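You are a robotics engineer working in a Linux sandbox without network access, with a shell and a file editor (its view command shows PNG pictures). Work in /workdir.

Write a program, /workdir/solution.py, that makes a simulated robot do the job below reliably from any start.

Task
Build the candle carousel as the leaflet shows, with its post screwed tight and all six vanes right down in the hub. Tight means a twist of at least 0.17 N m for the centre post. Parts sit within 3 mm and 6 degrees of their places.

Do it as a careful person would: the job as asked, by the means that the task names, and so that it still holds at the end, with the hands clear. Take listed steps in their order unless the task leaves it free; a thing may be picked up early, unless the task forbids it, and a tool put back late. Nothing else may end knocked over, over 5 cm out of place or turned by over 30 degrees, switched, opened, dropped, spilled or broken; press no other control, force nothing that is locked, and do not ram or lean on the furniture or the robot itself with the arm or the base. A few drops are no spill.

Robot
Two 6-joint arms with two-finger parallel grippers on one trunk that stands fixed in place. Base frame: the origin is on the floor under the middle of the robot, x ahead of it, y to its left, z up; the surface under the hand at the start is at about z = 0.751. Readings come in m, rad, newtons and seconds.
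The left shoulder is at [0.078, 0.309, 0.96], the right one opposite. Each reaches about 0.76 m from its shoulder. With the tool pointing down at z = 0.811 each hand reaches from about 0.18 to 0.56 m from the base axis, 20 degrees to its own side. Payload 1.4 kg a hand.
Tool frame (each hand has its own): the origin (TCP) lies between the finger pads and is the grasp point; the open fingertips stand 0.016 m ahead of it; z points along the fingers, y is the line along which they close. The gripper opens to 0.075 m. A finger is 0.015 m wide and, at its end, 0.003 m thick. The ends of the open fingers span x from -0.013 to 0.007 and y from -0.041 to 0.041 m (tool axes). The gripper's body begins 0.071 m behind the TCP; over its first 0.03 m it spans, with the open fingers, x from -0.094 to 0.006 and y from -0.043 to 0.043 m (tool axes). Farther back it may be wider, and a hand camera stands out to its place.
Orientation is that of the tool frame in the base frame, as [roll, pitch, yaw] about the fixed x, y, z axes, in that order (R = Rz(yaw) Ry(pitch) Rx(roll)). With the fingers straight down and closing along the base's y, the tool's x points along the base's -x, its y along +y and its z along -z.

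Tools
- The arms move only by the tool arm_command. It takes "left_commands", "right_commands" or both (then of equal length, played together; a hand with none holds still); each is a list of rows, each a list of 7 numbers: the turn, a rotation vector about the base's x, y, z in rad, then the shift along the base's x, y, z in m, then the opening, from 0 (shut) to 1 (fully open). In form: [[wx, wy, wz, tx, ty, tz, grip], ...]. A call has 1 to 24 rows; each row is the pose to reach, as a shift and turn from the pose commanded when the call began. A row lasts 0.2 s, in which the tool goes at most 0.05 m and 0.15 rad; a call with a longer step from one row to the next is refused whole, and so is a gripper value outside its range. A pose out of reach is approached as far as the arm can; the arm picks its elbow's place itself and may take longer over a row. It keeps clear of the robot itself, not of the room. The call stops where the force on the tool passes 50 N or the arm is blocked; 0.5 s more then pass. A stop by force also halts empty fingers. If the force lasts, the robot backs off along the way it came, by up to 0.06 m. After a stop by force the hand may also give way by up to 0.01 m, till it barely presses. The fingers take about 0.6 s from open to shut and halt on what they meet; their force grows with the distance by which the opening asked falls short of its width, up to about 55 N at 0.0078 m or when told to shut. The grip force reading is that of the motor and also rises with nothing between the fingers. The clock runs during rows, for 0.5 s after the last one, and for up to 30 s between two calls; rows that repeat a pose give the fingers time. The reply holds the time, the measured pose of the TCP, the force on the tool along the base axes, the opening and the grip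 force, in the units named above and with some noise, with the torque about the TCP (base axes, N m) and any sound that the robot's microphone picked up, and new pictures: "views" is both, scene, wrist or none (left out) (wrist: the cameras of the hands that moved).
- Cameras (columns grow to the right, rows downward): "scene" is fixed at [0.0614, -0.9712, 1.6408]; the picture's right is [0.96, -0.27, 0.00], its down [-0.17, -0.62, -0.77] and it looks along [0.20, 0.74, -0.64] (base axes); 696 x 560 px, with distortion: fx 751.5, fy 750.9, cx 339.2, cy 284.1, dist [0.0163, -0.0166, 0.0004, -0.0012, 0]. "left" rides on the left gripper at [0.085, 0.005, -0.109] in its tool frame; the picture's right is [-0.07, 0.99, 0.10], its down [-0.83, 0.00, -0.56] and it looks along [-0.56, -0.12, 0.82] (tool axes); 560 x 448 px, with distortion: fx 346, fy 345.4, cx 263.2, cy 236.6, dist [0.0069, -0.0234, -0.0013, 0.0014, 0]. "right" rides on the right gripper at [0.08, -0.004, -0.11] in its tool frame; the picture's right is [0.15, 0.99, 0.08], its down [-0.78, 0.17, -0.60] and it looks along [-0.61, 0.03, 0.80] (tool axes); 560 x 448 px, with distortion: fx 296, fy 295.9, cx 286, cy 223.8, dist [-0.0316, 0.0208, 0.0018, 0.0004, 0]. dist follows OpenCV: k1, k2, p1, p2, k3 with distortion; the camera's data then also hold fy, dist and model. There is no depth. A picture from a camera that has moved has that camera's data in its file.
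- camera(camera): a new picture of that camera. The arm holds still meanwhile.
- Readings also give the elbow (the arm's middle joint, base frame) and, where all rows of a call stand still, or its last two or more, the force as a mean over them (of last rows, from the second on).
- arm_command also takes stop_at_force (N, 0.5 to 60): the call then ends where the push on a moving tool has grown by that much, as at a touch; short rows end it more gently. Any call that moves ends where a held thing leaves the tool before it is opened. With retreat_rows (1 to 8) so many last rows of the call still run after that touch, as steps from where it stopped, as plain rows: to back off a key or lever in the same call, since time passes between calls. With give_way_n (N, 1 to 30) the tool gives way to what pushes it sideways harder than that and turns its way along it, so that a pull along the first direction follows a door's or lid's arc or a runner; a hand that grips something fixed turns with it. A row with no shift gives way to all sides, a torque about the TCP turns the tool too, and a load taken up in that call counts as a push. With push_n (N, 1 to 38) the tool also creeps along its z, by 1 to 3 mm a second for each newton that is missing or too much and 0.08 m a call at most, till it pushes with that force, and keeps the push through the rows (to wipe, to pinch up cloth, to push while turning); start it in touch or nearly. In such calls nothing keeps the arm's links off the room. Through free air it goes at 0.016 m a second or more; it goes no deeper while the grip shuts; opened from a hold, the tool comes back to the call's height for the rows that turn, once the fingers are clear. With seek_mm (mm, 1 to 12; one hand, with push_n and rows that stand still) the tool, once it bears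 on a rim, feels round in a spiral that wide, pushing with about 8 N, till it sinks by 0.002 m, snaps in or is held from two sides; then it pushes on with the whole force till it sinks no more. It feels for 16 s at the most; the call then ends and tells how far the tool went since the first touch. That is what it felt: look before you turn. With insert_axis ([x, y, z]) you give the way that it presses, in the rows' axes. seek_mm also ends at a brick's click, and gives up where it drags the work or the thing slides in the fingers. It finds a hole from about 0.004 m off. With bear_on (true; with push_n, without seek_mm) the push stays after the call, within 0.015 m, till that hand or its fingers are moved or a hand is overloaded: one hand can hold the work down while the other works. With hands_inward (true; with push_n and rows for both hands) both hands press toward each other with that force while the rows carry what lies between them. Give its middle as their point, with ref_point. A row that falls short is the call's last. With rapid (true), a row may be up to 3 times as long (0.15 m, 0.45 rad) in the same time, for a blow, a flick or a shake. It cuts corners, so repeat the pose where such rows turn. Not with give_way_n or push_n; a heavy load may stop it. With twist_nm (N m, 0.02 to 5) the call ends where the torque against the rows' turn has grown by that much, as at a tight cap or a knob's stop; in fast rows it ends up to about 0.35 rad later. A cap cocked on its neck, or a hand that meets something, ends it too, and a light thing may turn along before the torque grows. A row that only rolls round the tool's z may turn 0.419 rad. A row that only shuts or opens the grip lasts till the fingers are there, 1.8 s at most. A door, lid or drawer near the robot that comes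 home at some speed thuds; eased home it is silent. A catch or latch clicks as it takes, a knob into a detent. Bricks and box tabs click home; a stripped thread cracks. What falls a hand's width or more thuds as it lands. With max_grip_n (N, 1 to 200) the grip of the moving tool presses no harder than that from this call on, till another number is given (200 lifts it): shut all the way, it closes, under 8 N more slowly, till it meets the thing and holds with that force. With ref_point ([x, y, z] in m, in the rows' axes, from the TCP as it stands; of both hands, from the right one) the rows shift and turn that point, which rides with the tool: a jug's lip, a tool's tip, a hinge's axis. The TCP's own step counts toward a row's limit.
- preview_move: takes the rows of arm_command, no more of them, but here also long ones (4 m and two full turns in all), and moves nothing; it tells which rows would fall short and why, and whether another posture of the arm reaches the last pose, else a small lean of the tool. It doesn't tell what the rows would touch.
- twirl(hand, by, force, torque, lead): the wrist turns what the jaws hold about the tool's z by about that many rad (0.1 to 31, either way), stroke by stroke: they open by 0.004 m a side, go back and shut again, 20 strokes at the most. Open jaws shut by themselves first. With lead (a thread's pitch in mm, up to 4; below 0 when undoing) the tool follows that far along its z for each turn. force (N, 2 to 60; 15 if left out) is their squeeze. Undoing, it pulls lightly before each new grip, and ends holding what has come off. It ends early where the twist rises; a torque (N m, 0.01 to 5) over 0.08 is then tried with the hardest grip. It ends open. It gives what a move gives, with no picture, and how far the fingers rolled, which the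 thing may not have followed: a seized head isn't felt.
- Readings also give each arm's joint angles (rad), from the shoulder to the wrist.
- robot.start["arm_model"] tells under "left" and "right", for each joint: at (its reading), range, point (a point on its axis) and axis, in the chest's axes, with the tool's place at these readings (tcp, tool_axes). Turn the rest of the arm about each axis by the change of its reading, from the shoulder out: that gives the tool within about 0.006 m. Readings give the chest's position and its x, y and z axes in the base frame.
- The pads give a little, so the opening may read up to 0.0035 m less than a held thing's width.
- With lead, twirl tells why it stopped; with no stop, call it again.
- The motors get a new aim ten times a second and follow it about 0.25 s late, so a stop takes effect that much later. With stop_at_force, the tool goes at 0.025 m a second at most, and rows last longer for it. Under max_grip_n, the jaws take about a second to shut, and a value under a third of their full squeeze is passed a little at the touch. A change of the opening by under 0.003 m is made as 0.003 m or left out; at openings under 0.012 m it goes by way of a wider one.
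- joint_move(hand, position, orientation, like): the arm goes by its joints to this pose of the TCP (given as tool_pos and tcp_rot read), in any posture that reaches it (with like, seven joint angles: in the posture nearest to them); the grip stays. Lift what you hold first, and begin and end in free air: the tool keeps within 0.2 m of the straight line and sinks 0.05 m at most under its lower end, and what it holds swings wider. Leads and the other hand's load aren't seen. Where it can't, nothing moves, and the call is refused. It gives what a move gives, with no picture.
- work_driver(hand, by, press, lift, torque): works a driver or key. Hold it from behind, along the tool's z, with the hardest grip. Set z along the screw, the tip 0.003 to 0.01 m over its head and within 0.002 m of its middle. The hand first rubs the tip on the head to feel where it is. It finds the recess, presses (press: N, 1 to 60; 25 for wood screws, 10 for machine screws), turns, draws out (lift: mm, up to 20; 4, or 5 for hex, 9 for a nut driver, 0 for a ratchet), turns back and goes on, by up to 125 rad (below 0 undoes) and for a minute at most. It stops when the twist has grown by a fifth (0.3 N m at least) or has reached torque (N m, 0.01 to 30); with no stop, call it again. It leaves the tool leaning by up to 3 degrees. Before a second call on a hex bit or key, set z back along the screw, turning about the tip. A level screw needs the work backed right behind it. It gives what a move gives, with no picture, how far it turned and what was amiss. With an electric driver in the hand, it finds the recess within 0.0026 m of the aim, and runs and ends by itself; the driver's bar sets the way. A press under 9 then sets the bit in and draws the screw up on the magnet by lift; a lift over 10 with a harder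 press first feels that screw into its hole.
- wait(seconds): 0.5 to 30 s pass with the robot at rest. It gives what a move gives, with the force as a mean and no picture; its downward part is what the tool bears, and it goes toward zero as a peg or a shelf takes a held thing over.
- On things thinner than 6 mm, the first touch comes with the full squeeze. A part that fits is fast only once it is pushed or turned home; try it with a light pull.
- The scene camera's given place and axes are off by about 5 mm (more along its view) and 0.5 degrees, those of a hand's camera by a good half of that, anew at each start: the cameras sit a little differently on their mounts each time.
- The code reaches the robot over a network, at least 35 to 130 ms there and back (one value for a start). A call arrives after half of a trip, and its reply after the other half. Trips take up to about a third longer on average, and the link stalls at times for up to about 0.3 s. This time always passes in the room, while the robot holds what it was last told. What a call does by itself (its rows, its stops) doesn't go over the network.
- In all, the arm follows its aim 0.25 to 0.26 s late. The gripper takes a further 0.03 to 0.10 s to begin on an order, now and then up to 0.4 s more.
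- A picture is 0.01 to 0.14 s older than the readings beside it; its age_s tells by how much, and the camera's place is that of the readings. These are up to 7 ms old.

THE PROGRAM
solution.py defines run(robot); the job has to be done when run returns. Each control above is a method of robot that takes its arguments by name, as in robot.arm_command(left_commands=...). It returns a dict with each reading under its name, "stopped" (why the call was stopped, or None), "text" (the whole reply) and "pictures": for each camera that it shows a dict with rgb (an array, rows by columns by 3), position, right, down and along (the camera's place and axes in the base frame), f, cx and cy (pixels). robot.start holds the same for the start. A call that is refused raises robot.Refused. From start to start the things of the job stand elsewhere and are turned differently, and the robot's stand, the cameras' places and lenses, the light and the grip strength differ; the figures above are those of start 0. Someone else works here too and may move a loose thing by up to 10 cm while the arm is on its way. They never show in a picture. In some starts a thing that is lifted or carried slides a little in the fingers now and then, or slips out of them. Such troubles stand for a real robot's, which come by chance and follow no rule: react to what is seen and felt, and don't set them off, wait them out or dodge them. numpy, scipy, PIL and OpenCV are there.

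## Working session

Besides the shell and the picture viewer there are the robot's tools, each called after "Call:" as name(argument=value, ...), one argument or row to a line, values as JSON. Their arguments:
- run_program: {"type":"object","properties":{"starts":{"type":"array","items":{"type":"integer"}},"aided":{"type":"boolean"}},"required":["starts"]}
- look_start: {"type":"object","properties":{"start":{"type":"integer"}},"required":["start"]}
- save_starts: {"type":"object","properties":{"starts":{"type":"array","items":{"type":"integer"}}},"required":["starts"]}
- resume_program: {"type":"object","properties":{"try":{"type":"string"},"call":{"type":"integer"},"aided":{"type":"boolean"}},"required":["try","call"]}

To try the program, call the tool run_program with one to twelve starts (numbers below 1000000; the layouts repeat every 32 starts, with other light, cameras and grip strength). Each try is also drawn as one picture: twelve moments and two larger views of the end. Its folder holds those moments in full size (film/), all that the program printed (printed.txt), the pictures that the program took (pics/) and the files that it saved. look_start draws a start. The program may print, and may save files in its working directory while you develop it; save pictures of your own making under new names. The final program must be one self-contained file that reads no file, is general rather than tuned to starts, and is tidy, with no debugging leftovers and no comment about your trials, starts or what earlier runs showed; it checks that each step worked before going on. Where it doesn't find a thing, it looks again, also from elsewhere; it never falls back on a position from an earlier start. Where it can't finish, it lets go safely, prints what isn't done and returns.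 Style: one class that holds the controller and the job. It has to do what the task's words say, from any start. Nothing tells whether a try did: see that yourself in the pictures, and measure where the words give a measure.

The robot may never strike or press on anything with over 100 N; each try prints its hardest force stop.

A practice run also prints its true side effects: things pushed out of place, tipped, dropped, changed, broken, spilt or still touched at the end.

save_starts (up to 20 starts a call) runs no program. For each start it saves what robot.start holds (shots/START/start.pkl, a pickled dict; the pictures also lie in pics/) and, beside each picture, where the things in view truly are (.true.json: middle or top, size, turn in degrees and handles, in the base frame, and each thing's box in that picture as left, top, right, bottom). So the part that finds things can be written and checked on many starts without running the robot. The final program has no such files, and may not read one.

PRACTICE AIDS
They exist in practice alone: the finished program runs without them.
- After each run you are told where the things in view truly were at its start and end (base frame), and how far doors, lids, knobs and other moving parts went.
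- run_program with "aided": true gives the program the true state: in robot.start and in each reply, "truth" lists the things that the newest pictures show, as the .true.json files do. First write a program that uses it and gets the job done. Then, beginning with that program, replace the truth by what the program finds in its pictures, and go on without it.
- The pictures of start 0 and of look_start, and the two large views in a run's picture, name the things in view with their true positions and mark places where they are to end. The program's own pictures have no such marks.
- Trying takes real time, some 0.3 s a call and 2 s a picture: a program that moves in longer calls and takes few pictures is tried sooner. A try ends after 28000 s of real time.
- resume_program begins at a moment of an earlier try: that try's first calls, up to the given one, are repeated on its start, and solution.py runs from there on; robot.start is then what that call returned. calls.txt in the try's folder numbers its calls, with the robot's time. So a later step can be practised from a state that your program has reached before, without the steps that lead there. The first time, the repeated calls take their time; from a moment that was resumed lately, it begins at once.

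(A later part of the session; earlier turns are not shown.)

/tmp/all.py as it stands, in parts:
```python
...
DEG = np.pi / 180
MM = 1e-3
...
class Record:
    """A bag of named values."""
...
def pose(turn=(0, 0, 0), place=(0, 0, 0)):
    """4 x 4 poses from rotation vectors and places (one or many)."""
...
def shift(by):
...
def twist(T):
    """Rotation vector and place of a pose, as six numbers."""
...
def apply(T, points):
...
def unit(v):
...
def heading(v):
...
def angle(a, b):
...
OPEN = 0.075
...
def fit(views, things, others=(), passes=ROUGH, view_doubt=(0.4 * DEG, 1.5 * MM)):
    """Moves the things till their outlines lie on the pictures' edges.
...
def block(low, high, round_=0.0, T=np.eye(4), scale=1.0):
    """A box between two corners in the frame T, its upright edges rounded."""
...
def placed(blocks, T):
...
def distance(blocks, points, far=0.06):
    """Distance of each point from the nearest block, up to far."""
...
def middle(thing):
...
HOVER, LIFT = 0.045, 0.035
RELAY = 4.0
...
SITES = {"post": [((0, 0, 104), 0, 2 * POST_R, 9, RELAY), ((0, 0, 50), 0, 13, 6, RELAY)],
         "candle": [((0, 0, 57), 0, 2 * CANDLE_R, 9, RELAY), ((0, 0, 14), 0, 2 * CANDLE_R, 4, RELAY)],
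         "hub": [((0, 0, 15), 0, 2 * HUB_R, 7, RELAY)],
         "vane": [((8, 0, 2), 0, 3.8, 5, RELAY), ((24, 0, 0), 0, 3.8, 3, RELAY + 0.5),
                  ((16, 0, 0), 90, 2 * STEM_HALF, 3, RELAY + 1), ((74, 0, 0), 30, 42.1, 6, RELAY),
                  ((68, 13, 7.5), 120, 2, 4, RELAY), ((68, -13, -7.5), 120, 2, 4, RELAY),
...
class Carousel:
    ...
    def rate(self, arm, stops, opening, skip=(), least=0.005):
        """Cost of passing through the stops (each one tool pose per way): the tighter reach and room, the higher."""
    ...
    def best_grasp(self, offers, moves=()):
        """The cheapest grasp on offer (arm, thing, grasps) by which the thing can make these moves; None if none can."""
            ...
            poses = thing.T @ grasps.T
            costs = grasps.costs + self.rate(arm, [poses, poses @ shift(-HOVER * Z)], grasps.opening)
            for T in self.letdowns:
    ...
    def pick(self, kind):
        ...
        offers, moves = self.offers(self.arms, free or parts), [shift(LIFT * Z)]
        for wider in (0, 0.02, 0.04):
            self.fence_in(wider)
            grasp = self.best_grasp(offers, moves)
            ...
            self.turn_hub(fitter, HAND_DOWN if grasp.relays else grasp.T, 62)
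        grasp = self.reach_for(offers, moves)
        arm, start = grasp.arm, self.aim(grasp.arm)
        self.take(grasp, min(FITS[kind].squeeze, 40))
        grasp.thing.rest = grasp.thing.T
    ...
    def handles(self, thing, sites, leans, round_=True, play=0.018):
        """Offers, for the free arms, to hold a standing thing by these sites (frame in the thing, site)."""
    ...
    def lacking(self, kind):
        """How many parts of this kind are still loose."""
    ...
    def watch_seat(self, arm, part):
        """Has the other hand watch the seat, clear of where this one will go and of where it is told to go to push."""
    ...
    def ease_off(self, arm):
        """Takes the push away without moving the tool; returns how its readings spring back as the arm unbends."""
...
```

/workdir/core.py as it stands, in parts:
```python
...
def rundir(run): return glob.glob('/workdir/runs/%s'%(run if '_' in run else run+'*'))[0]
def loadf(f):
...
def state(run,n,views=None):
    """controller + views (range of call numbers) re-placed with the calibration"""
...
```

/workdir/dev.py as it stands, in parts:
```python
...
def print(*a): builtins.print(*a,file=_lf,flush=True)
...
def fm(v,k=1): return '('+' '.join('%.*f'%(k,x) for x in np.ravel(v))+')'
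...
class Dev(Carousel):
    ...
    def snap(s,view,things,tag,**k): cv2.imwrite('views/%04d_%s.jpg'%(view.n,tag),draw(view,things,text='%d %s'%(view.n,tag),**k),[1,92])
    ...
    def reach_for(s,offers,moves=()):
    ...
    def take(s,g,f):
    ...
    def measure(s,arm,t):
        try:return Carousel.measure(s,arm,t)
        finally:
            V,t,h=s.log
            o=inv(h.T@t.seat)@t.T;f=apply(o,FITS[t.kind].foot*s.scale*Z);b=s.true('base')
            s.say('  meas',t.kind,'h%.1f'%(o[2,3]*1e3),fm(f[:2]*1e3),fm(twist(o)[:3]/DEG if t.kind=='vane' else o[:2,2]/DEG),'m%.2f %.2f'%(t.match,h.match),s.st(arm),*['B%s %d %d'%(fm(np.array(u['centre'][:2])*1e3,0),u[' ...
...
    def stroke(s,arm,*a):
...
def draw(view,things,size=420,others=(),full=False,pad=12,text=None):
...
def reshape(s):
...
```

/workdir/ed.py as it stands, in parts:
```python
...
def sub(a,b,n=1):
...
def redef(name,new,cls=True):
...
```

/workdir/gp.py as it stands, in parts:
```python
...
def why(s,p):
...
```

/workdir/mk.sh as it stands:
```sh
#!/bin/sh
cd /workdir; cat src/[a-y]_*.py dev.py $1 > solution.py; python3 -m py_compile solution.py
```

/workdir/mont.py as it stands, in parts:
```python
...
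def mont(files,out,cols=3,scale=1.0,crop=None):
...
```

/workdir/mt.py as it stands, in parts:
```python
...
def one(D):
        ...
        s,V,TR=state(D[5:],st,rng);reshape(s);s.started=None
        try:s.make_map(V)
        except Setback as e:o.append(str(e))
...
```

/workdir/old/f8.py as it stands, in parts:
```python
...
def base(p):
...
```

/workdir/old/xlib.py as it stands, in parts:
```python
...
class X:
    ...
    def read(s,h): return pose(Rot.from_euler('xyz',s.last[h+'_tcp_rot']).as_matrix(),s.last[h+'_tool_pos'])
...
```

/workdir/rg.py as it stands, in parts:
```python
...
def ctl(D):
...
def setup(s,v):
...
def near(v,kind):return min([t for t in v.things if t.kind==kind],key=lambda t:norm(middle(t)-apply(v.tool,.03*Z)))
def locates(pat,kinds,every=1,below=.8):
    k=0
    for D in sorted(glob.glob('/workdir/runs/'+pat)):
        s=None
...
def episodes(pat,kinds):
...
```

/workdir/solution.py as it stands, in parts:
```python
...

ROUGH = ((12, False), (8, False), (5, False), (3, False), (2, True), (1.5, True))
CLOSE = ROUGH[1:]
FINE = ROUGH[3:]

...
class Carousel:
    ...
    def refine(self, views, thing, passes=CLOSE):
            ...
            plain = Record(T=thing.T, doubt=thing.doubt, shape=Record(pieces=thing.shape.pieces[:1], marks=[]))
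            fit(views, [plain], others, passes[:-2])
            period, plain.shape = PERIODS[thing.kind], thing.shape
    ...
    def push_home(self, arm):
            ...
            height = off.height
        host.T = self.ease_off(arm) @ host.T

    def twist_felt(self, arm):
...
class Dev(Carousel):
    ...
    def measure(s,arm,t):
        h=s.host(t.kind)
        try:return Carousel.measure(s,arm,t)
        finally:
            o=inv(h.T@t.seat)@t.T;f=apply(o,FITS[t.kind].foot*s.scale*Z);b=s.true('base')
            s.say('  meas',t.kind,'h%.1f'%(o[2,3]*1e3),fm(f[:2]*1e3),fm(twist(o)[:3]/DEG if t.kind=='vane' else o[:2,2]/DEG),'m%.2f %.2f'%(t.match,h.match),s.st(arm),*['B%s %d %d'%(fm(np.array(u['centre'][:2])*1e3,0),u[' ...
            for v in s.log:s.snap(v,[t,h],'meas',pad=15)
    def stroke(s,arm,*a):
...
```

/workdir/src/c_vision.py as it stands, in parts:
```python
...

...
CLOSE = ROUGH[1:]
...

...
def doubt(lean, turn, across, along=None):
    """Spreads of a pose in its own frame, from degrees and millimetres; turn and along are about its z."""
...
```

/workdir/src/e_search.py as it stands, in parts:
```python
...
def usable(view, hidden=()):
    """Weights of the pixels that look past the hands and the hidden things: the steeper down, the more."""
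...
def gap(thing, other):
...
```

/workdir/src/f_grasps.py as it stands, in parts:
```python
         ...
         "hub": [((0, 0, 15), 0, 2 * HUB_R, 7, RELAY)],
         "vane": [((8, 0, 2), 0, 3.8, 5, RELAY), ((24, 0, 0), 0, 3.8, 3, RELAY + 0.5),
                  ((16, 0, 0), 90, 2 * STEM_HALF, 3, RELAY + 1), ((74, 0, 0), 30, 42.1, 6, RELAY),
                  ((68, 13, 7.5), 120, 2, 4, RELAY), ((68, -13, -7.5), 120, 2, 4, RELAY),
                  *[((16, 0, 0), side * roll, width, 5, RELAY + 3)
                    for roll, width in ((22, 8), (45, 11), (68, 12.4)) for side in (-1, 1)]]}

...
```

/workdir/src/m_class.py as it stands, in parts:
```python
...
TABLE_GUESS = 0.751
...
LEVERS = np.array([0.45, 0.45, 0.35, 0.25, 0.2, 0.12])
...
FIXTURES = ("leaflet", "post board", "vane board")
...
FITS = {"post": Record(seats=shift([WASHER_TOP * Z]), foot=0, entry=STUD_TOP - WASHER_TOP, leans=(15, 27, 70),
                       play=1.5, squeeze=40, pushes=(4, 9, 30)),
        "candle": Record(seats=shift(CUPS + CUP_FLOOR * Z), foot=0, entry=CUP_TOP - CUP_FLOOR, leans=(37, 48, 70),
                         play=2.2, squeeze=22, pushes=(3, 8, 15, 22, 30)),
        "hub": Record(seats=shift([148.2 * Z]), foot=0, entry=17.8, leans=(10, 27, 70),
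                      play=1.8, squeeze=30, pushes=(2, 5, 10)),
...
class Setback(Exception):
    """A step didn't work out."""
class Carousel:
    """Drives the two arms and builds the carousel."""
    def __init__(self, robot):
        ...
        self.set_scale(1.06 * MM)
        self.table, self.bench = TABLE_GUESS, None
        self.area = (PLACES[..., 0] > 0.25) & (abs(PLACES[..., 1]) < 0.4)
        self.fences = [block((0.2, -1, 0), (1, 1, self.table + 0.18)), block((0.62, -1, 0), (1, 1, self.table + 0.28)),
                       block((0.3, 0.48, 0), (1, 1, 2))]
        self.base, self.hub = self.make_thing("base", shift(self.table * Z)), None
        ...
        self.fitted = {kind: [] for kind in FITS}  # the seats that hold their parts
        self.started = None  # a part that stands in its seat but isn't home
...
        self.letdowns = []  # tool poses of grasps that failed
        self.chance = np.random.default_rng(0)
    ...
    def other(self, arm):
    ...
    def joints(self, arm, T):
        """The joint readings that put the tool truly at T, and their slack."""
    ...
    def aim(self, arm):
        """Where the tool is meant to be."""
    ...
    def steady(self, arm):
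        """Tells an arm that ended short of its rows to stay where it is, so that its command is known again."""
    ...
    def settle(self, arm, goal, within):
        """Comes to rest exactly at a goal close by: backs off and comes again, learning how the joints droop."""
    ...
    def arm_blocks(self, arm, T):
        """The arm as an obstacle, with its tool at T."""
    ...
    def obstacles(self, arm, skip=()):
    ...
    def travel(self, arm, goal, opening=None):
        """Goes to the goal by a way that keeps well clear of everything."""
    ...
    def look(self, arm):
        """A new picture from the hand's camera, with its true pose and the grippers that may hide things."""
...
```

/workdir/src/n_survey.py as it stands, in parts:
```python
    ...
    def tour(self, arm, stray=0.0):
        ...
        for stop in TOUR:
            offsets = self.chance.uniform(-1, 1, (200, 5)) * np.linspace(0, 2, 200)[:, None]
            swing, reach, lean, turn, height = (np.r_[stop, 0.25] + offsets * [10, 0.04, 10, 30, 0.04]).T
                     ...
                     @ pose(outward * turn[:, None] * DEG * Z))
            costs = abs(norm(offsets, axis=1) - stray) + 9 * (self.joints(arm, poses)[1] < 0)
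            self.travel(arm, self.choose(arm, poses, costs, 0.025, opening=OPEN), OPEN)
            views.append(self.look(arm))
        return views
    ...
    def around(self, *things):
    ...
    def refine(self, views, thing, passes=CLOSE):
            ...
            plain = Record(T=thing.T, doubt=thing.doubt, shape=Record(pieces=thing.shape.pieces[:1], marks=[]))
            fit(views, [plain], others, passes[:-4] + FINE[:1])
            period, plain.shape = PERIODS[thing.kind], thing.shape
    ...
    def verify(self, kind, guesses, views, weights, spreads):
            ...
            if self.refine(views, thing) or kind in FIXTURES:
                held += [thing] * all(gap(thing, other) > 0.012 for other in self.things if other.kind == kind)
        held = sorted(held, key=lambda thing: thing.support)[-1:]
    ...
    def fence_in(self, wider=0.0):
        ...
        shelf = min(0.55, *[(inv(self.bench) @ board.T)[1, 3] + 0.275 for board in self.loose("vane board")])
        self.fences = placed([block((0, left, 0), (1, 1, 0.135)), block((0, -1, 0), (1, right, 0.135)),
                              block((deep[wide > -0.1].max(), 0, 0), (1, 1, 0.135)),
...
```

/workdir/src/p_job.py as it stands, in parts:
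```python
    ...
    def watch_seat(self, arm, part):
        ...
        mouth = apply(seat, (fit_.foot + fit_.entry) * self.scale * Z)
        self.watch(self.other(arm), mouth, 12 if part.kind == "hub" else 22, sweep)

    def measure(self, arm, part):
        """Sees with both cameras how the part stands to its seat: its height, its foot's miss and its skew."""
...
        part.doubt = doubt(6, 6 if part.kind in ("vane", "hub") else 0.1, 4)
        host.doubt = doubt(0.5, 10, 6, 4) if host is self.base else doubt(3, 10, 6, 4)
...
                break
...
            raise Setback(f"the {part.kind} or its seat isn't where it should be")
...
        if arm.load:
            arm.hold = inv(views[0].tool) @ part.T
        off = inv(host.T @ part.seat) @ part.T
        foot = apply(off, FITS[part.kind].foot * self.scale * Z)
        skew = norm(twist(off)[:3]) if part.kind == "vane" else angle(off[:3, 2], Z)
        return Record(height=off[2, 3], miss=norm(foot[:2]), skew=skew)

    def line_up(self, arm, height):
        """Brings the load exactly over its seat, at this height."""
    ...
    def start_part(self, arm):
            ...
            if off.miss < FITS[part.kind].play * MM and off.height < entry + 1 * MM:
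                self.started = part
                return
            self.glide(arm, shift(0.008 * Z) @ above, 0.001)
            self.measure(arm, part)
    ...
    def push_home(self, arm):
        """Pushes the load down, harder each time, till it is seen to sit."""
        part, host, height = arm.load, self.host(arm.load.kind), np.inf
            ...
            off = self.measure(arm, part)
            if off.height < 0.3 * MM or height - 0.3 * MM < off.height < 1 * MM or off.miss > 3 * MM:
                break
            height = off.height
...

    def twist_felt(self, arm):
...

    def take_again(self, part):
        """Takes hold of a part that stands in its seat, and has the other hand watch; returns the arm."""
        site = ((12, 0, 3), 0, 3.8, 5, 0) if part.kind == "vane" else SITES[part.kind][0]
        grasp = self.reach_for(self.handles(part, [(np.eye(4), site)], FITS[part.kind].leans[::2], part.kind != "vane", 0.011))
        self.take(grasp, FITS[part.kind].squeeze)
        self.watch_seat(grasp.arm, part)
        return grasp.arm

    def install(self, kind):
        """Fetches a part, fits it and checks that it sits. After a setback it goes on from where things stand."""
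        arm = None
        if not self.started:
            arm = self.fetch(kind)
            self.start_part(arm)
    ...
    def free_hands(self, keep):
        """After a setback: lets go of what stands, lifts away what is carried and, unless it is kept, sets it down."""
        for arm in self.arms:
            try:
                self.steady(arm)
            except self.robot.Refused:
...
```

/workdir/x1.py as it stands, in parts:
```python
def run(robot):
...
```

```bash
cd /workdir && export OMP_NUM_THREADS=1 && cat > /tmp/e.py <<'E'
import sys;sys.path.insert(0,'/workdir')
from ed import *
sub("ROUGH = ((12, False), (8, False), (5, False), (3, False), (2, True), (1.5, True))","# The passes of a fit: how many pixels each reaches, and whether it goes by sharp contrast rather than by colour.\nROUGH = ((12, False), (8, False), (5, False), (5, True), (3, True), (2, True), (1.5, True))")
sub("FINE = ROUGH[3:]","FINE = ((3, False),) + ROUGH[4:]")
sub("passes[:-2])","passes[:-4] + FINE[:1])")
redef('measure','''
    def measure(self, arm, part):
        """Sees with both cameras how the part stands to its seat: its height, its foot's miss and its skew."""
        views, host, tries = [self.look(arm), self.look(self.other(arm))], self.host(part.kind), []
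        part.doubt = doubt(6, 6 if part.kind in ("vane", "hub") else 0.1, 4)
        host.doubt = doubt(0.5, 10, 6, 4) if host is self.base else doubt(3, 10, 6, 4)
        for bend in (0, -5, 5, -10):  # a push bends the arm, unseen by its readings
            move = shift(bend * MM * Z)
            things = [Record(**{**vars(part), "T": part.T if arm.load else move @ part.T}),
                      Record(**{**vars(host), "T": move @ host.T})]
            aside = Record(**{**vars(views[1]), "T": move @ self.bias @ views[1].T})
            fitted = fit([views[0], aside], things, self.around(part, host), ROUGH[:1] + ROUGH, (0.6 * DEG, 3 * MM))
            tries.append((*things, fitted))
            if min(thing.match for thing in things) > 0.82:
                break
        seen, seen_host, fitted = max(tries, key=lambda t: t[0].match * t[1].match)
        self.log = fitted, seen, seen_host  # dev
        if min(seen.match, seen_host.match) < 0.5:
            raise Setback(f"the {part.kind} or its seat isn't where it should be")
        part.T, host.T, self.bias = seen.T, seen_host.T, fitted[1].T @ inv(views[1].T)
        if arm.load:
            arm.hold = inv(views[0].tool) @ part.T
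        off = inv(host.T @ part.seat) @ part.T
        foot = apply(off, FITS[part.kind].foot * self.scale * Z)
        skew = norm(twist(off)[:3]) if part.kind == "vane" else angle(off[:3, 2], Z)
        return Record(height=off[2, 3], miss=norm(foot[:2]), skew=skew)
''')
sub('''        host.T = self.ease_off(arm) @ host.T
''','''        spring = self.ease_off(arm)
        host.T, self.bias = spring @ host.T, spring @ self.bias
''')
sub('''        self.letdowns = []''','''        self.bias = np.eye(4)  # takes the watching arm's reckoning to the working arm's
        self.letdowns = []''')
sub('''        h=s.host(t.kind)
        try:return Carousel.measure(s,arm,t)
        finally:
''','''        try:return Carousel.measure(s,arm,t)
        finally:
            V,t,h=s.log
''')
sub("for v in s.log:s.snap(v,[t,h],'meas',pad=15)","for v in V:s.snap(v,[t,h],'meas',pad=15)")
E
python3 /tmp/e.py; cat > t2.py <<'E'
from rg import *
R=[];last=None;I=[]
for D,e in episodes(sys.argv[1],sys.argv[2]):
    if min(x[2] for x in e)>float(sys.argv[3]):continue
    if D!=last:s=ctl(D);last=D
    s.bias=np.eye(4);r=[];prev=None
    for n,kind,m,F in e:
        V=[loadf(D+'/views/%04d.pkl'%k) for k in (n-1,n)];setup(s,V[0]);it=iter(V);s.look=lambda a:next(it);arm=getattr(s,V[0].side);p=near(V[0],kind)
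        if kind=='hub':s.hub=None
        arm.load=p if V[0].opening<{'vane':.008,'candle':.016,'post':.028,'hub':.056}[kind] else None
        if prev is not None and not arm.load:s.bias=shift(s.host(kind).T[:3,3]-prev[:3,3])@s.bias
        try:o=s.measure(arm,p)
        except Setback:pass
        W,t,h=s.log;new=min(t.match,h.match);R.append((m,new));prev=s.host(kind).T
        if min(m,new)<.66:r.append('%d:%.2f>%.2f/%.2f'%(n,m,t.match,h.match))
        if new<.6:I+=[draw(v,[t,h],330,text=D[14:]+' %d'%v.n) for v in W]
    print(D[14:],*r)
R=np.array(R);print(len(R),R.mean(0),(R<.55).sum(0),(R<.7).sum(0))
if I:mont(I[:18],'v/a.png',6)
E
rm v/a.png; time python3 t2.py '03[456]*' 'vane' .66
```

```text
034_start0 971:0.65>0.85/0.67 974:0.65>0.80/0.67 984:0.65>0.84/0.65 992:0.64>0.86/0.67 999:0.64>0.81/0.66 1007:0.65>0.80/0.68 1019:0.64>0.86/0.68
034_start5 751:0.60>0.88/0.84
034_start5 907:0.21>0.83/0.66
035_start23 742:0.62>0.87/0.88 745:0.63>0.70/0.89 748:0.58>0.74/0.91
035_start8 1230:0.60>0.84/0.81 1239:0.38>0.77/0.83
036_start10 713:0.58>0.91/0.89
036_start10 1011:0.25>0.96/0.72
036_start11 870:0.47>0.88/0.72
036_start11 926:0.45>0.85/0.74
036_start11 993:0.63>0.81/0.76 999:0.61>0.69/0.79 1005:0.47>0.87/0.78
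036_start11 1153:0.54>0.89/0.81
036_start12 842:0.36>0.88/0.83
036_start12
036_start13 796:0.60>0.84/0.81
036_start14 940:0.41>0.90/0.85
036_start15 741:0.57>0.76/0.90 749:0.48>0.58/0.89
036_start15 777:0.62>0.90/0.89
036_start15 1230:0.43>0.66/0.81
151 [0.738 0.799] [11  0] [38 15]
real	1m38.674s
user	1m36.991s
sys	0m0.726s
```

```bash
cd /workdir && export OMP_NUM_THREADS=1 && cat > /tmp/e.py <<'E'
import sys;sys.path.insert(0,'/workdir')
from ed import *
redef('watch','''
    def watch(self, arm, target, bulk, height, sweep):
        """Takes this arm's camera to where it sees the target freely, across the other camera's line of sight.

        It looks down by about height degrees, with the part's bulk in the picture and no candle behind the target,
        and it keeps clear of the other tool's sweep.
        """
        other = self.other(arm)
        poses = np.vstack([self.viewpoints(arm, target, [0.17, 0.21, 0.26, 0.32], range(0, 100, 12), gaze)
                           for gaze in (12, 22)])
        cameras = poses @ arm.mount
        toward = cameras[:, :3, 3] - target
        crossing = heading(toward) - heading((self.aim(other) @ other.mount)[:3, 3] - target)
        costs = (abs(angle(toward, Z) - (90 - height) * DEG) + 3 * (1 - abs(np.sin(crossing)))
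                 + 4 * norm(toward, axis=1) + 0.5 * norm((self.joints(arm, poses)[0] - arm.meant) * LEVERS, axis=1))
        for point in (target, bulk):
            ray = (inv(cameras) @ np.r_[point, 1])[:, :3]
            x, _, z = arm.mount[:3, :3] @ ray.T
            costs += 4 * (abs(ray[:, 1]) / ray[:, 2] - 0.4).clip(0) + 4 * (-x / z - 0.55).clip(0, 0.2)
        lines = target + unit(toward)[:, None] * np.arange(0.02, 0.2, 0.008)[:, None]
        costs += 100 * (0.008 - distance(self.obstacles(arm, [other.load])[1:], lines, 0.008).min(1))
        behind = target + 0.04 * Z - unit(toward * [1, 1, 0])[:, None] * np.arange(0.03, 0.12, 0.008)[:, None]
        costs += 100 * (0.025 - distance(placed(self.base.blocks, self.base.T), behind, 0.025).min(1))
        blocks = self.obstacles(arm) + [b for T in sweep for b in self.arm_blocks(other, T)]
        self.travel(arm, self.choose(arm, poses, costs, 0.024, opening=OPEN, blocks=blocks), OPEN)
        self.bias = np.eye(4)
''')
sub('''        self.watch(self.other(arm), mouth, 12 if''','''        self.watch(self.other(arm), mouth, apply(seat, part.shape.pieces[0].centre), 12 if''')
sub('"vane": [((8, 0, 2), 0, 3.8, 5, RELAY)','"vane": [((4, 0, 2.5), 0, 3.8, 5, RELAY)')
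redef('take_again','''
    def take_again(self, part):
        """Takes hold of a part that stands in its seat, and has the other hand watch; returns the arm."""
        fit_, is_vane = FITS[part.kind], part.kind == "vane"
        sites = [((x, 0, 3.5), 0, 3.8, 5, x / 3) for x in (3, 7, 11)] if is_vane else SITES[part.kind][:1]
        offers = self.handles(part, [(np.eye(4), site) for site in sites], fit_.leans[::2], not is_vane, 0.011)
        grasp = self.reach_for(offers)
        self.watch_seat(grasp.arm, part)
        self.measure(grasp.arm, part)
        self.settle(grasp.arm, part.T @ grasp.T, 0.8 * MM)
        self.take(grasp, fit_.squeeze)
        return grasp.arm
''')
sub('''            if off.height < 0.3 * MM or height - 0.3 * MM < off.height < 1 * MM or off.miss > 3 * MM:
                break
''','''            stalled = off.height > height - 0.3 * MM
            jammed = off.miss > 3 * MM or stalled and off.skew > 5 * DEG
            if off.height < (1 if stalled else 0.3) * MM or jammed:
                break
''')
sub('"""Pushes the load down, harder each time, till it is seen to sit."""','"""Pushes the load down, harder each time, till it is seen to sit or to jam."""')
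redef('parked','''
    def parked(self, arm):
        """Joint angles for waiting: drawn back, or with a load, high over the table."""
        outward = np.clip((self.shelf - 0.42) / 0.3, -0.1, 0.2) if arm is self.left else -0.2
        return np.array([0, 0.4, 1.05, 1.2, 0, 0] if arm.load else [outward, -0.1, 1.75, 1.2, 0, 0])
''')
sub("        self.table, self.bench = TABLE_GUESS, None\n","        self.table, self.bench, self.shelf = TABLE_GUESS, None, 0.48\n")
sub("block((0.3, 0.48, 0), (1, 1, 2))","block((0.3, self.shelf, 0), (1, 1, 2))")
sub('''        self.fences = placed([block((0, left, 0)''','''        self.shelf = apply(self.bench, shelf * Y)[1]
        self.fences = placed([block((0, left, 0)''')
sub('''            costs = abs(norm(offsets, axis=1) - stray) + 9 * (self.joints(arm, poses)[1] < 0)
            self.travel(arm, self.choose(arm, poses, costs, 0.025, opening=OPEN), OPEN)
''','''            costs, within = abs(norm(offsets, axis=1) - stray), self.joints(arm, poses)[1] > 0
            self.travel(arm, self.choose(arm, poses[within], costs[within], 0.025, opening=OPEN), OPEN)
''')
sub("self.chance.uniform(-1, 1, (200, 5)) * np.linspace(0, 2, 200)[:, None]","self.chance.uniform(-1, 1, (800, 5)) * np.linspace(0, 5, 800)[:, None]")
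sub('''        for arm in self.arms:
            try:
                self.steady(arm)''','''        self.reply = self.robot.wait(seconds=1.5)
        for arm in self.arms:
            try:
                self.steady(arm)''')
redef('make_map','''
    def in_seat(self, part, views):
        """Whether the views show the part standing in its seat, however deep."""
        seat, entry = self.host(part.kind).T @ part.seat, FITS[part.kind].entry * self.scale
        part.T, part.doubt, tries = seat, doubt(3, 3, 1, 3), []
        views = self.best_views(part, views, [usable(view) for view in views])
        for share in (0.1, 0.45, 0.8):
            part.T = seat @ shift(share * entry * Z)
            if self.refine(views, part):
                tries.append((part.support, part.T))
        part.T = max(tries, key=lambda t: t[0], default=(0, seat))[1]
        return bool(tries)

    def make_map(self, views):
        """Finds everything anew in these views. A started part counts as fallen out only if it shows up elsewhere."""
        fixtures, part = [thing for thing in self.things if thing.kind in FIXTURES], self.last_started
        self.find_stand(views)
        self.started = part if part and self.in_seat(part, views) else None
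        self.things = self.stand()
        self.find_table(views)
        self.things += [thing for thing in fixtures if all(thing.kind != found.kind for found in self.things)]
        for kind in ("post", "hub", "candle", "vane"):
            if self.lacking(kind):
                self.find_parts(kind, self.lacking(kind), views)
        if part is not self.started and sum(thing.match > 0.75 for thing in self.loose(part.kind)) <= part.fellows:
            self.started = part
            self.things.append(part)
        if sum(thing.kind in FIXTURES for thing in self.things) < len(FIXTURES):
            raise Setback("the leaflet or a board isn't in sight")
        self.fence_in()
''')
sub('''                self.started = part
                return
''','''                self.started = self.last_started = part
                part.fellows = len(self.loose(part.kind))
                return
''')
sub('''        self.started = None
        if kind == "hub":''','''        self.started = self.last_started = None
        if kind == "hub":''')
sub("        self.started = None  # a part","        self.started = self.last_started = None  # a part")
sub('''                held += [thing] * all(gap(thing, other) > 0.012 for other in self.things if other.kind == kind)''',
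'''                least = 0.012 if thing.match > 0.75 else 0.035
                held += [thing] * all(gap(thing, other) > least for other in self.things if other.kind == kind)''')
E
python3 /tmp/e.py; cat > /tmp/a.py <<'E'
import sys;sys.path.insert(0,'/workdir')
from core import *
import gp
s,V,TR=state('036_start10',1270);reshape(s);s.fence_in(.04);s.things=[t for t in s.things if t.kind!='vane' or t.match>.7]
for p in s.loose('vane'):gp.why(s,p)
E
python3 /tmp/a.py; cat src/e_search.py | head -40; cat mt.py
```

```text
vane 5 (0.557 0.052 0.754) rpy (152 -4 70)
   left 0 ['y180 l-180 c8.0 -6.0 table@0', 'y0 l-150 c8.0 -7.8 table@0']
   left 1 ['y0 l150 c8.5 -36.3 hub1.15@0', 'y0 l157 c8.5 -41.0 hub1.15@2']
   left 4 ['y0 l-60 c4.0 -34.0 table@0', 'y180 l60 c4.0 -34.4 table@0']
   left 5 ['y0 l-52 c4.0 -33.0 table@0', 'y0 l-60 c4.0 -33.5 vane board4.2@0']
   left 8 ['y0 l-142 c11.0 -20.1 table@0', 'y180 l172 c11.0 -20.4 base0.5@0']
   left 10 ['y180 l120 c11.0 -43.9 table@0', 'y180 l112 c11.0 -44.8 vane board4.2@0']
   right 0 ['y180 l-142 c8.0 -32.0 hub1.11@1', 'y180 l-135 c8.0 -38.5 hub1.12@2']
   right 1 ['y180 l-120 c8.5 -40.5 table@0', 'y180 l-112 c8.5 -59.4 table@0']
   right 3 ['y180 l-135 c8.0 -26.1 other@2', 'y180 l-127 c8.0 -26.3 other@2']
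   right 4 ['y0 l15 c4.0 -38.8 table@0', 'y0 l22 c4.0 -42.6 base0.0@0']
   right 5 ['y0 l15 c4.0 -37.7 table@0', 'y0 l22 c4.0 -38.6 table@0']
   right 8 ['y180 l-172 c11.0 -34.4 other@2', 'y180 l-180 c11.0 -39.2 other@2']
vane 6 (0.555 0.049 0.758) rpy (-29 -3 69)
   left 0 ['y180 l37 c2.1 0.8 table@0', 'y180 l45 c8.0 0.5 table@0']
   left 1 ['y180 l-22 c8.5 -40.7 hub1.13@2', 'y180 l-30 c8.5 -40.7 hub1.15@0']
   left 4 ['y180 l127 c4.0 -35.0 vane board4.2@0', 'y0 l-127 c4.0 -35.5 vane board4.2@0']
   left 5 ['y180 l120 c4.0 -32.4 vane board4.2@0', 'y180 l150 c4.0 -34.3 vane board4.2@0']
   left 6 ['y180 l22 c11.0 -27.4 hub1.4@1', 'y180 l-37 c11.0 -33.4 table@0']
   left 7 ['y180 l30 c11.0 3.4 table@0', 'y180 l37 c11.0 3.0 table@0']
   left 8 ['y180 l37 c11.0 -18.2 vane board4.0@0', 'y180 l45 c11.0 -18.4 table@0']
   left 10 ['y0 l-60 c11.0 -44.9 vane board4.2@0', 'y0 l-52 c11.0 -45.3 table@1']
   right 0 ['y0 l45 c8.0 -28.6 hub1.12@2', 'y0 l60 c8.0 -35.4 table@0']
   right 1 ['y0 l60 c8.5 -40.6 hub1.16@2', 'y0 l67 c8.5 -54.1 table@0']
   right 3 ['y0 l45 c8.0 -25.9 other@2', 'y0 l52 c8.0 -31.6 hub1.16@0']
   right 4 ['y180 l-165 c8.0 -35.2 table@0', 'y180 l-157 c8.0 -36.2 table@1']
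   right 5 ['y180 l-165 c8.0 -35.8 table@0', 'y0 l-172 c8.0 -38.6 table@0']
   right 6 ['y0 l60 c11.0 -30.0 base0.12@2', 'y0 l52 c11.0 -39.4 base0.10@0']
   right 7 ['y0 l52 c11.0 -25.9 hub1.16@2', 'y0 l30 c11.0 -30.5 other@0']
   right 8 ['y0 l15 c11.0 -30.8 other@2', 'y0 l37 c11.0 -31.6 base0.11@2']
   right 9 ['y0 l37 c11.0 -1.8 vane5.1@0', 'y0 l45 c11.0 -4.6 table@0']
# ---------------------------------------------------------------- searching the table

CELL = 0.004
CORNER, CELLS = np.array([0.12, -0.85, 0]), (205, 425)
PLACES = (CORNER + CELL * grid(range(CELLS[0]), range(CELLS[1]), [0])).reshape(*CELLS, 3)
RACKS = {("vane board", "vane"): grid([-97.5, 20], [-78, 0, 78], [30 - SLOT_DEPTH + TAB_DEPTH]),
         ("post board", "candle"): grid([-69, -23, 23, 69], [-78.5], [14])}
LIES = {"post": [(0, 0), (91, 0)], "candle": [(0, 0), (90, 0)], "hub": [(0, 0), (90, 0), (180, 0)],
        "vane": [(-30, 14), (-90, -12), (138, 0), (100, -10), (-30, -5), (-90, -30), (-90, 8)]}


def from_above(view, image, z):
    """The picture as it would lie on the level z, as a map of the work area."""
    K = np.array([[view.focal[0], 0, view.centre[0]], [0, view.focal[1], view.centre[1]], [0, 0, 1]])
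    to_pixels = K @ inv(view.T)[:3] @ [[0, CELL, CORNER[0]], [CELL, 0, CORNER[1]], [0, 0, z], [0, 0, 1]]
    return cv2.warpPerspective(image, to_pixels, CELLS[::-1], flags=cv2.INTER_LINEAR | cv2.WARP_INVERSE_MAP)


def usable(view, hidden=()):
    """Weights of the pixels that look past the hands and the hidden things: the steeper down, the more."""
    height, width = view.valid.shape
    down = -rays(view, grid(range(0, height, 8), range(0, width, 8))[:, ::-1])[:, 2].astype(np.float32)
    down = cv2.resize(down.reshape(-(-height // 8), -1), (width, height)).clip(0, 1)
    covered = (cv2.dilate(silhouette(view, view.hands), np.ones((13, 13), np.uint8))
               | cv2.dilate(silhouette(view, hidden), np.ones((5, 5), np.uint8)))
    return view.valid * down ** 4 * (1 - covered)


def evidence(views, weights, stuff, levels):
    """How much the views agree, from -1 to 1, that each cell of these levels is of this stuff."""
    images = [np.dstack([(2 * likeness(view, stuff) - 1) * weight, weight]) for view, weight in zip(views, weights)]
    sums = np.stack([sum(from_above(view, image, z) for view, image in zip(views, images)) for z in levels], 2)
    return sums[..., 0] / (sums[..., 1] + 0.1)


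def probes(shape, lie, count):
    """Dots in and beside the shape as it lies: their places, their stuffs and their weights (negative beside it)."""
    chance, dots, stuffs, weights = np.random.default_rng(0), [], [], []
    pieces = [piece for piece in shape.pieces if piece.stuff]
    for piece in pieces:
from core import *
import re,multiprocessing as mp
def one(D):
    L=open(D+'/out.txt').read();c=[int(x) for x in re.findall(r'#(\d+) t\d+ cal',L)];n=[x for x in map(int,re.findall(r'#(\d+) t\d+ CHECKPOINT',L)) if len(c)>1 and x>c[1] and os.path.exists(D+'/state_%d.pkl'%x)]
    if not n:return ''
    o=[]
    for st,rng in ((c[0],(0,c[0])),(n[0],(c[1]+1,c[1]+35))):
        s,V,TR=state(D[5:],st,rng);reshape(s);s.started=None
        try:s.make_map(V)
        except Setback as e:o.append(str(e))
        o.append('|')
        for k in FITS:
            if len(s.loose(k))<s.lacking(k):o.append('MISS %d %s'%(s.lacking(k)-len(s.loose(k)),k))
            for t in s.loose(k):
                c_=s.spot(t,CEN[k]);u=min(named(TR,NAMES[k]),key=lambda u:norm(u['centre']-c_))
                if norm(u['centre']-c_)>.035 or abs(angle(t.T[:3,2],Z)/DEG-u['tilt'])>12 or k=='vane' and abs(wrap(heading(t.T[:3,0])-u['yaw']*DEG))>.2:o.append('BAD %s %s m%.2f f%.2f %s'%(k,fm(c_,2),t.match,t.fill,Dev.vs(s,t,TR)))
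            if s.loose(k):o.append('%s%.0f/%.0f'%(k[0],100*min(t.match for t in s.loose(k)),100*min(t.fill for t in s.loose(k))))
    return D[5:]+' '+' '.join(o)
if __name__=='__main__':
    with mp.Pool(2) as p:print('\n'.join(x for x in p.map(one,sorted(glob.glob('runs/%s*'%sys.argv[1])),1) if x and(len(sys.argv)<3 or re.search('MISS|BAD|sight',x))))
```

```bash
cd /workdir && export OMP_NUM_THREADS=1 && grep -n "def in_seat\|def watch(\|self.shelf" src/*.py | cut -c1-100; cat > /tmp/e.py <<'E'
import sys;sys.path.insert(0,'/workdir')
from ed import *
sub("self.rate(arm, [poses, poses @ shift(-HOVER * Z)], grasps.opening)","self.rate(arm, [shift(self.leeway * Z) @ poses, poses @ shift(-HOVER * Z)], grasps.opening)")
sub('''        for wider in (0, 0.02, 0.04):
''','''        for wider, self.leeway in ((0, 0), (0.02, 0), (0.04, 0), (0.04, 0.004), (0.06, 0.008), (0.08, 0.012)):
''')
sub('''        grasp = self.reach_for(offers, moves)
        arm, start = grasp.arm, self.aim(grasp.arm)
''','''        grasp, self.leeway = self.reach_for(offers, moves), 0.0
        arm, start = grasp.arm, self.aim(grasp.arm)
''')
sub('''        self.letdowns = []''','''        self.leeway = 0.0  # how far fingertips may be held up by what a part lies on
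        self.letdowns = []''')
E
python3 /tmp/e.py; sed -i 's/s.reply=getattr(s,.last_reply.,None)/s.reply=getattr(s,"last_reply",None);[vars(s).setdefault(*x) for x in dict(leeway=0.,shelf=.6,last_started=None,bias=np.eye(4)).items()]/' core.py; cat > mc.py <<'E'
# Monte Carlo: can dropped parts be picked?
from core import *
import re,multiprocessing as mp,gp
L={'vane':[(-29,13),(150,-4),(-90,-12),(100,-10)],'candle':[(90,0)],'post':[(91,0)],'hub':[(0,0),(90,0),(180,0)]}
def one(a):
    run,kind=a;n=[int(x) for x in re.findall(r'#(\d+) t\d+ CHECKPOINT install '+kind,open(rundir(run)+'/out.txt').read())][-1]
    s=state(run,n)[0];reshape(s);s.letdowns=[];s.fence_in()
    for a in s.arms:a.meant=s.parked(a)
    p=s.loose(kind)[0];s.things=[t for t in s.things if t.kind!=kind or t is p];O=s.offers(s.arms,[p]);g=np.random.default_rng(1);R=[];y0=p.T[1,3]
    B=[b for t in s.things if t is not p for b in placed(t.blocks,t.T)];C=np.vstack([q.corners for q in p.shape.pieces])
    for j,(r,pi) in enumerate(L[kind]):
        k=0
        while k<N:
            T=pose(g.uniform(0,6.3)*Z)@pose(pi*DEG*Y)@pose(r*DEG*X);c=apply(T,C);by=s.base.T[1,3]
            T[:3,3]=np.r_[s.bench[0,3]+g.uniform(.04,.33),g.uniform(*(sorted([by-.15,by+.4]) if kind=='vane' else [by-.42,by+.15])),s.table]-np.r_[c.mean(0)[:2],c[:,2].min()]
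            for up in (0,.0056,.012):
                if distance(B,apply(T,C)+up*Z).min()>-1e-4:break
            else:continue
            p.T=shift(up*Z)@T;k+=1
            for lev,(w,s.leeway) in enumerate(((0.02,0),(0.04,0),(0.04,.004),(0.06,.008),(.08,.012))):
                s.fence_in(w);G=s.best_grasp(O,[shift(LIFT*Z)])
                if G:break
            R.append((j,lev if G else 5,*(middle(p)-s.base.T[:3,3])[:2],middle(p)[0],heading(p.T[:3,0])/DEG))
    return R
N=int(sys.argv[2]) if len(sys.argv)>2 else 20
if __name__=='__main__':
  for kind in sys.argv[1].split(','):
    with mp.Pool(2) as P:R=np.array(sum(P.map(one,[('036_start%d'%k,kind) for k in (9,10,11,12,13,15)],1),[]))
    for j,l in enumerate(L[kind]):
        r=R[R[:,0]==j];print(kind,l,np.bincount(r[:,1].astype(int),minlength=6),*[fm(x[2:5]*100,0) for x in r[r[:,1]==5][:10]])
E
time python3 mc.py vane,candle,post,hub
```

```text
src/m_class.py:41:        self.table, self.bench, self.shelf = TABLE_GUESS, None, 0.48
src/m_class.py:44:                       block((0.3, self.shelf, 0), (1, 1, 2))]
src/m_class.py:299:        outward = np.clip((self.shelf - 0.42) / 0.3, -0.1, 0.2) if arm is self.le
src/m_class.py:341:    def watch(self, arm, target, bulk, height, sweep):
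src/n_survey.py:203:        self.shelf = apply(self.bench, shelf * Y)[1]
src/n_survey.py:209:    def in_seat(self, part, views):
vane (-29, 13) [119   0   0   0   0   1] (11 5 55)
vane (150, -4) [85  0 13 11  2  9] (-9 2 27) (-9 3 30) (-1 8 35) (-3 7 33) (7 4 43) (-12 2 24) (-3 8 35) (-4 7 33) (15 15 59)
vane (-90, -12) [102   0   5  11   2   0]
vane (100, -10) [87  0 19  9  4  1] (16 -1 60)
candle (90, 0) [106   0  10   3   0   1] (8 1 52)
post (91, 0) [120   0   0   0   0   0]
hub (0, 0) [119   0   0   0   0   1] (-1 4 35)
hub (90, 0) [119   0   1   0   0   0]
hub (180, 0) [120   0   0   0   0   0]
real	2m13.615s
user	4m8.320s
sys	0m1.008s
```

```bash
cd /workdir && export OMP_NUM_THREADS=1 && cat > /tmp/e.py <<'E'
import sys;sys.path.insert(0,'/workdir')
from ed import *
sub("((68, -13, -7.5), 120, 2, 4, RELAY),\n","((68, -13, -7.5), 120, 2, 4, RELAY),\n                  ((0, 0, -17), 0, 3.8, 4, RELAY + 0.5),\n")
E
python3 /tmp/e.py; time python3 mc.py vane; ./mk.sh x1.py; sed -i 's/limit=4/limit=6/' x1.py; ./mk.sh x1.py
```

```text
vane (-29, 13) [119   0   0   0   0   1] (11 5 55)
vane (150, -4) [103   0   5   2   1   9] (-9 2 27) (-9 3 30) (-1 8 35) (-3 7 33) (7 4 43) (-12 2 24) (-3 8 35) (-4 7 33) (15 15 59)
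vane (-90, -12) [102   0   5  11   2   0]
vane (100, -10) [87  0 19  9  4  1] (16 -1 60)
real	1m41.127s
user	3m6.404s
sys	0m0.306s
```

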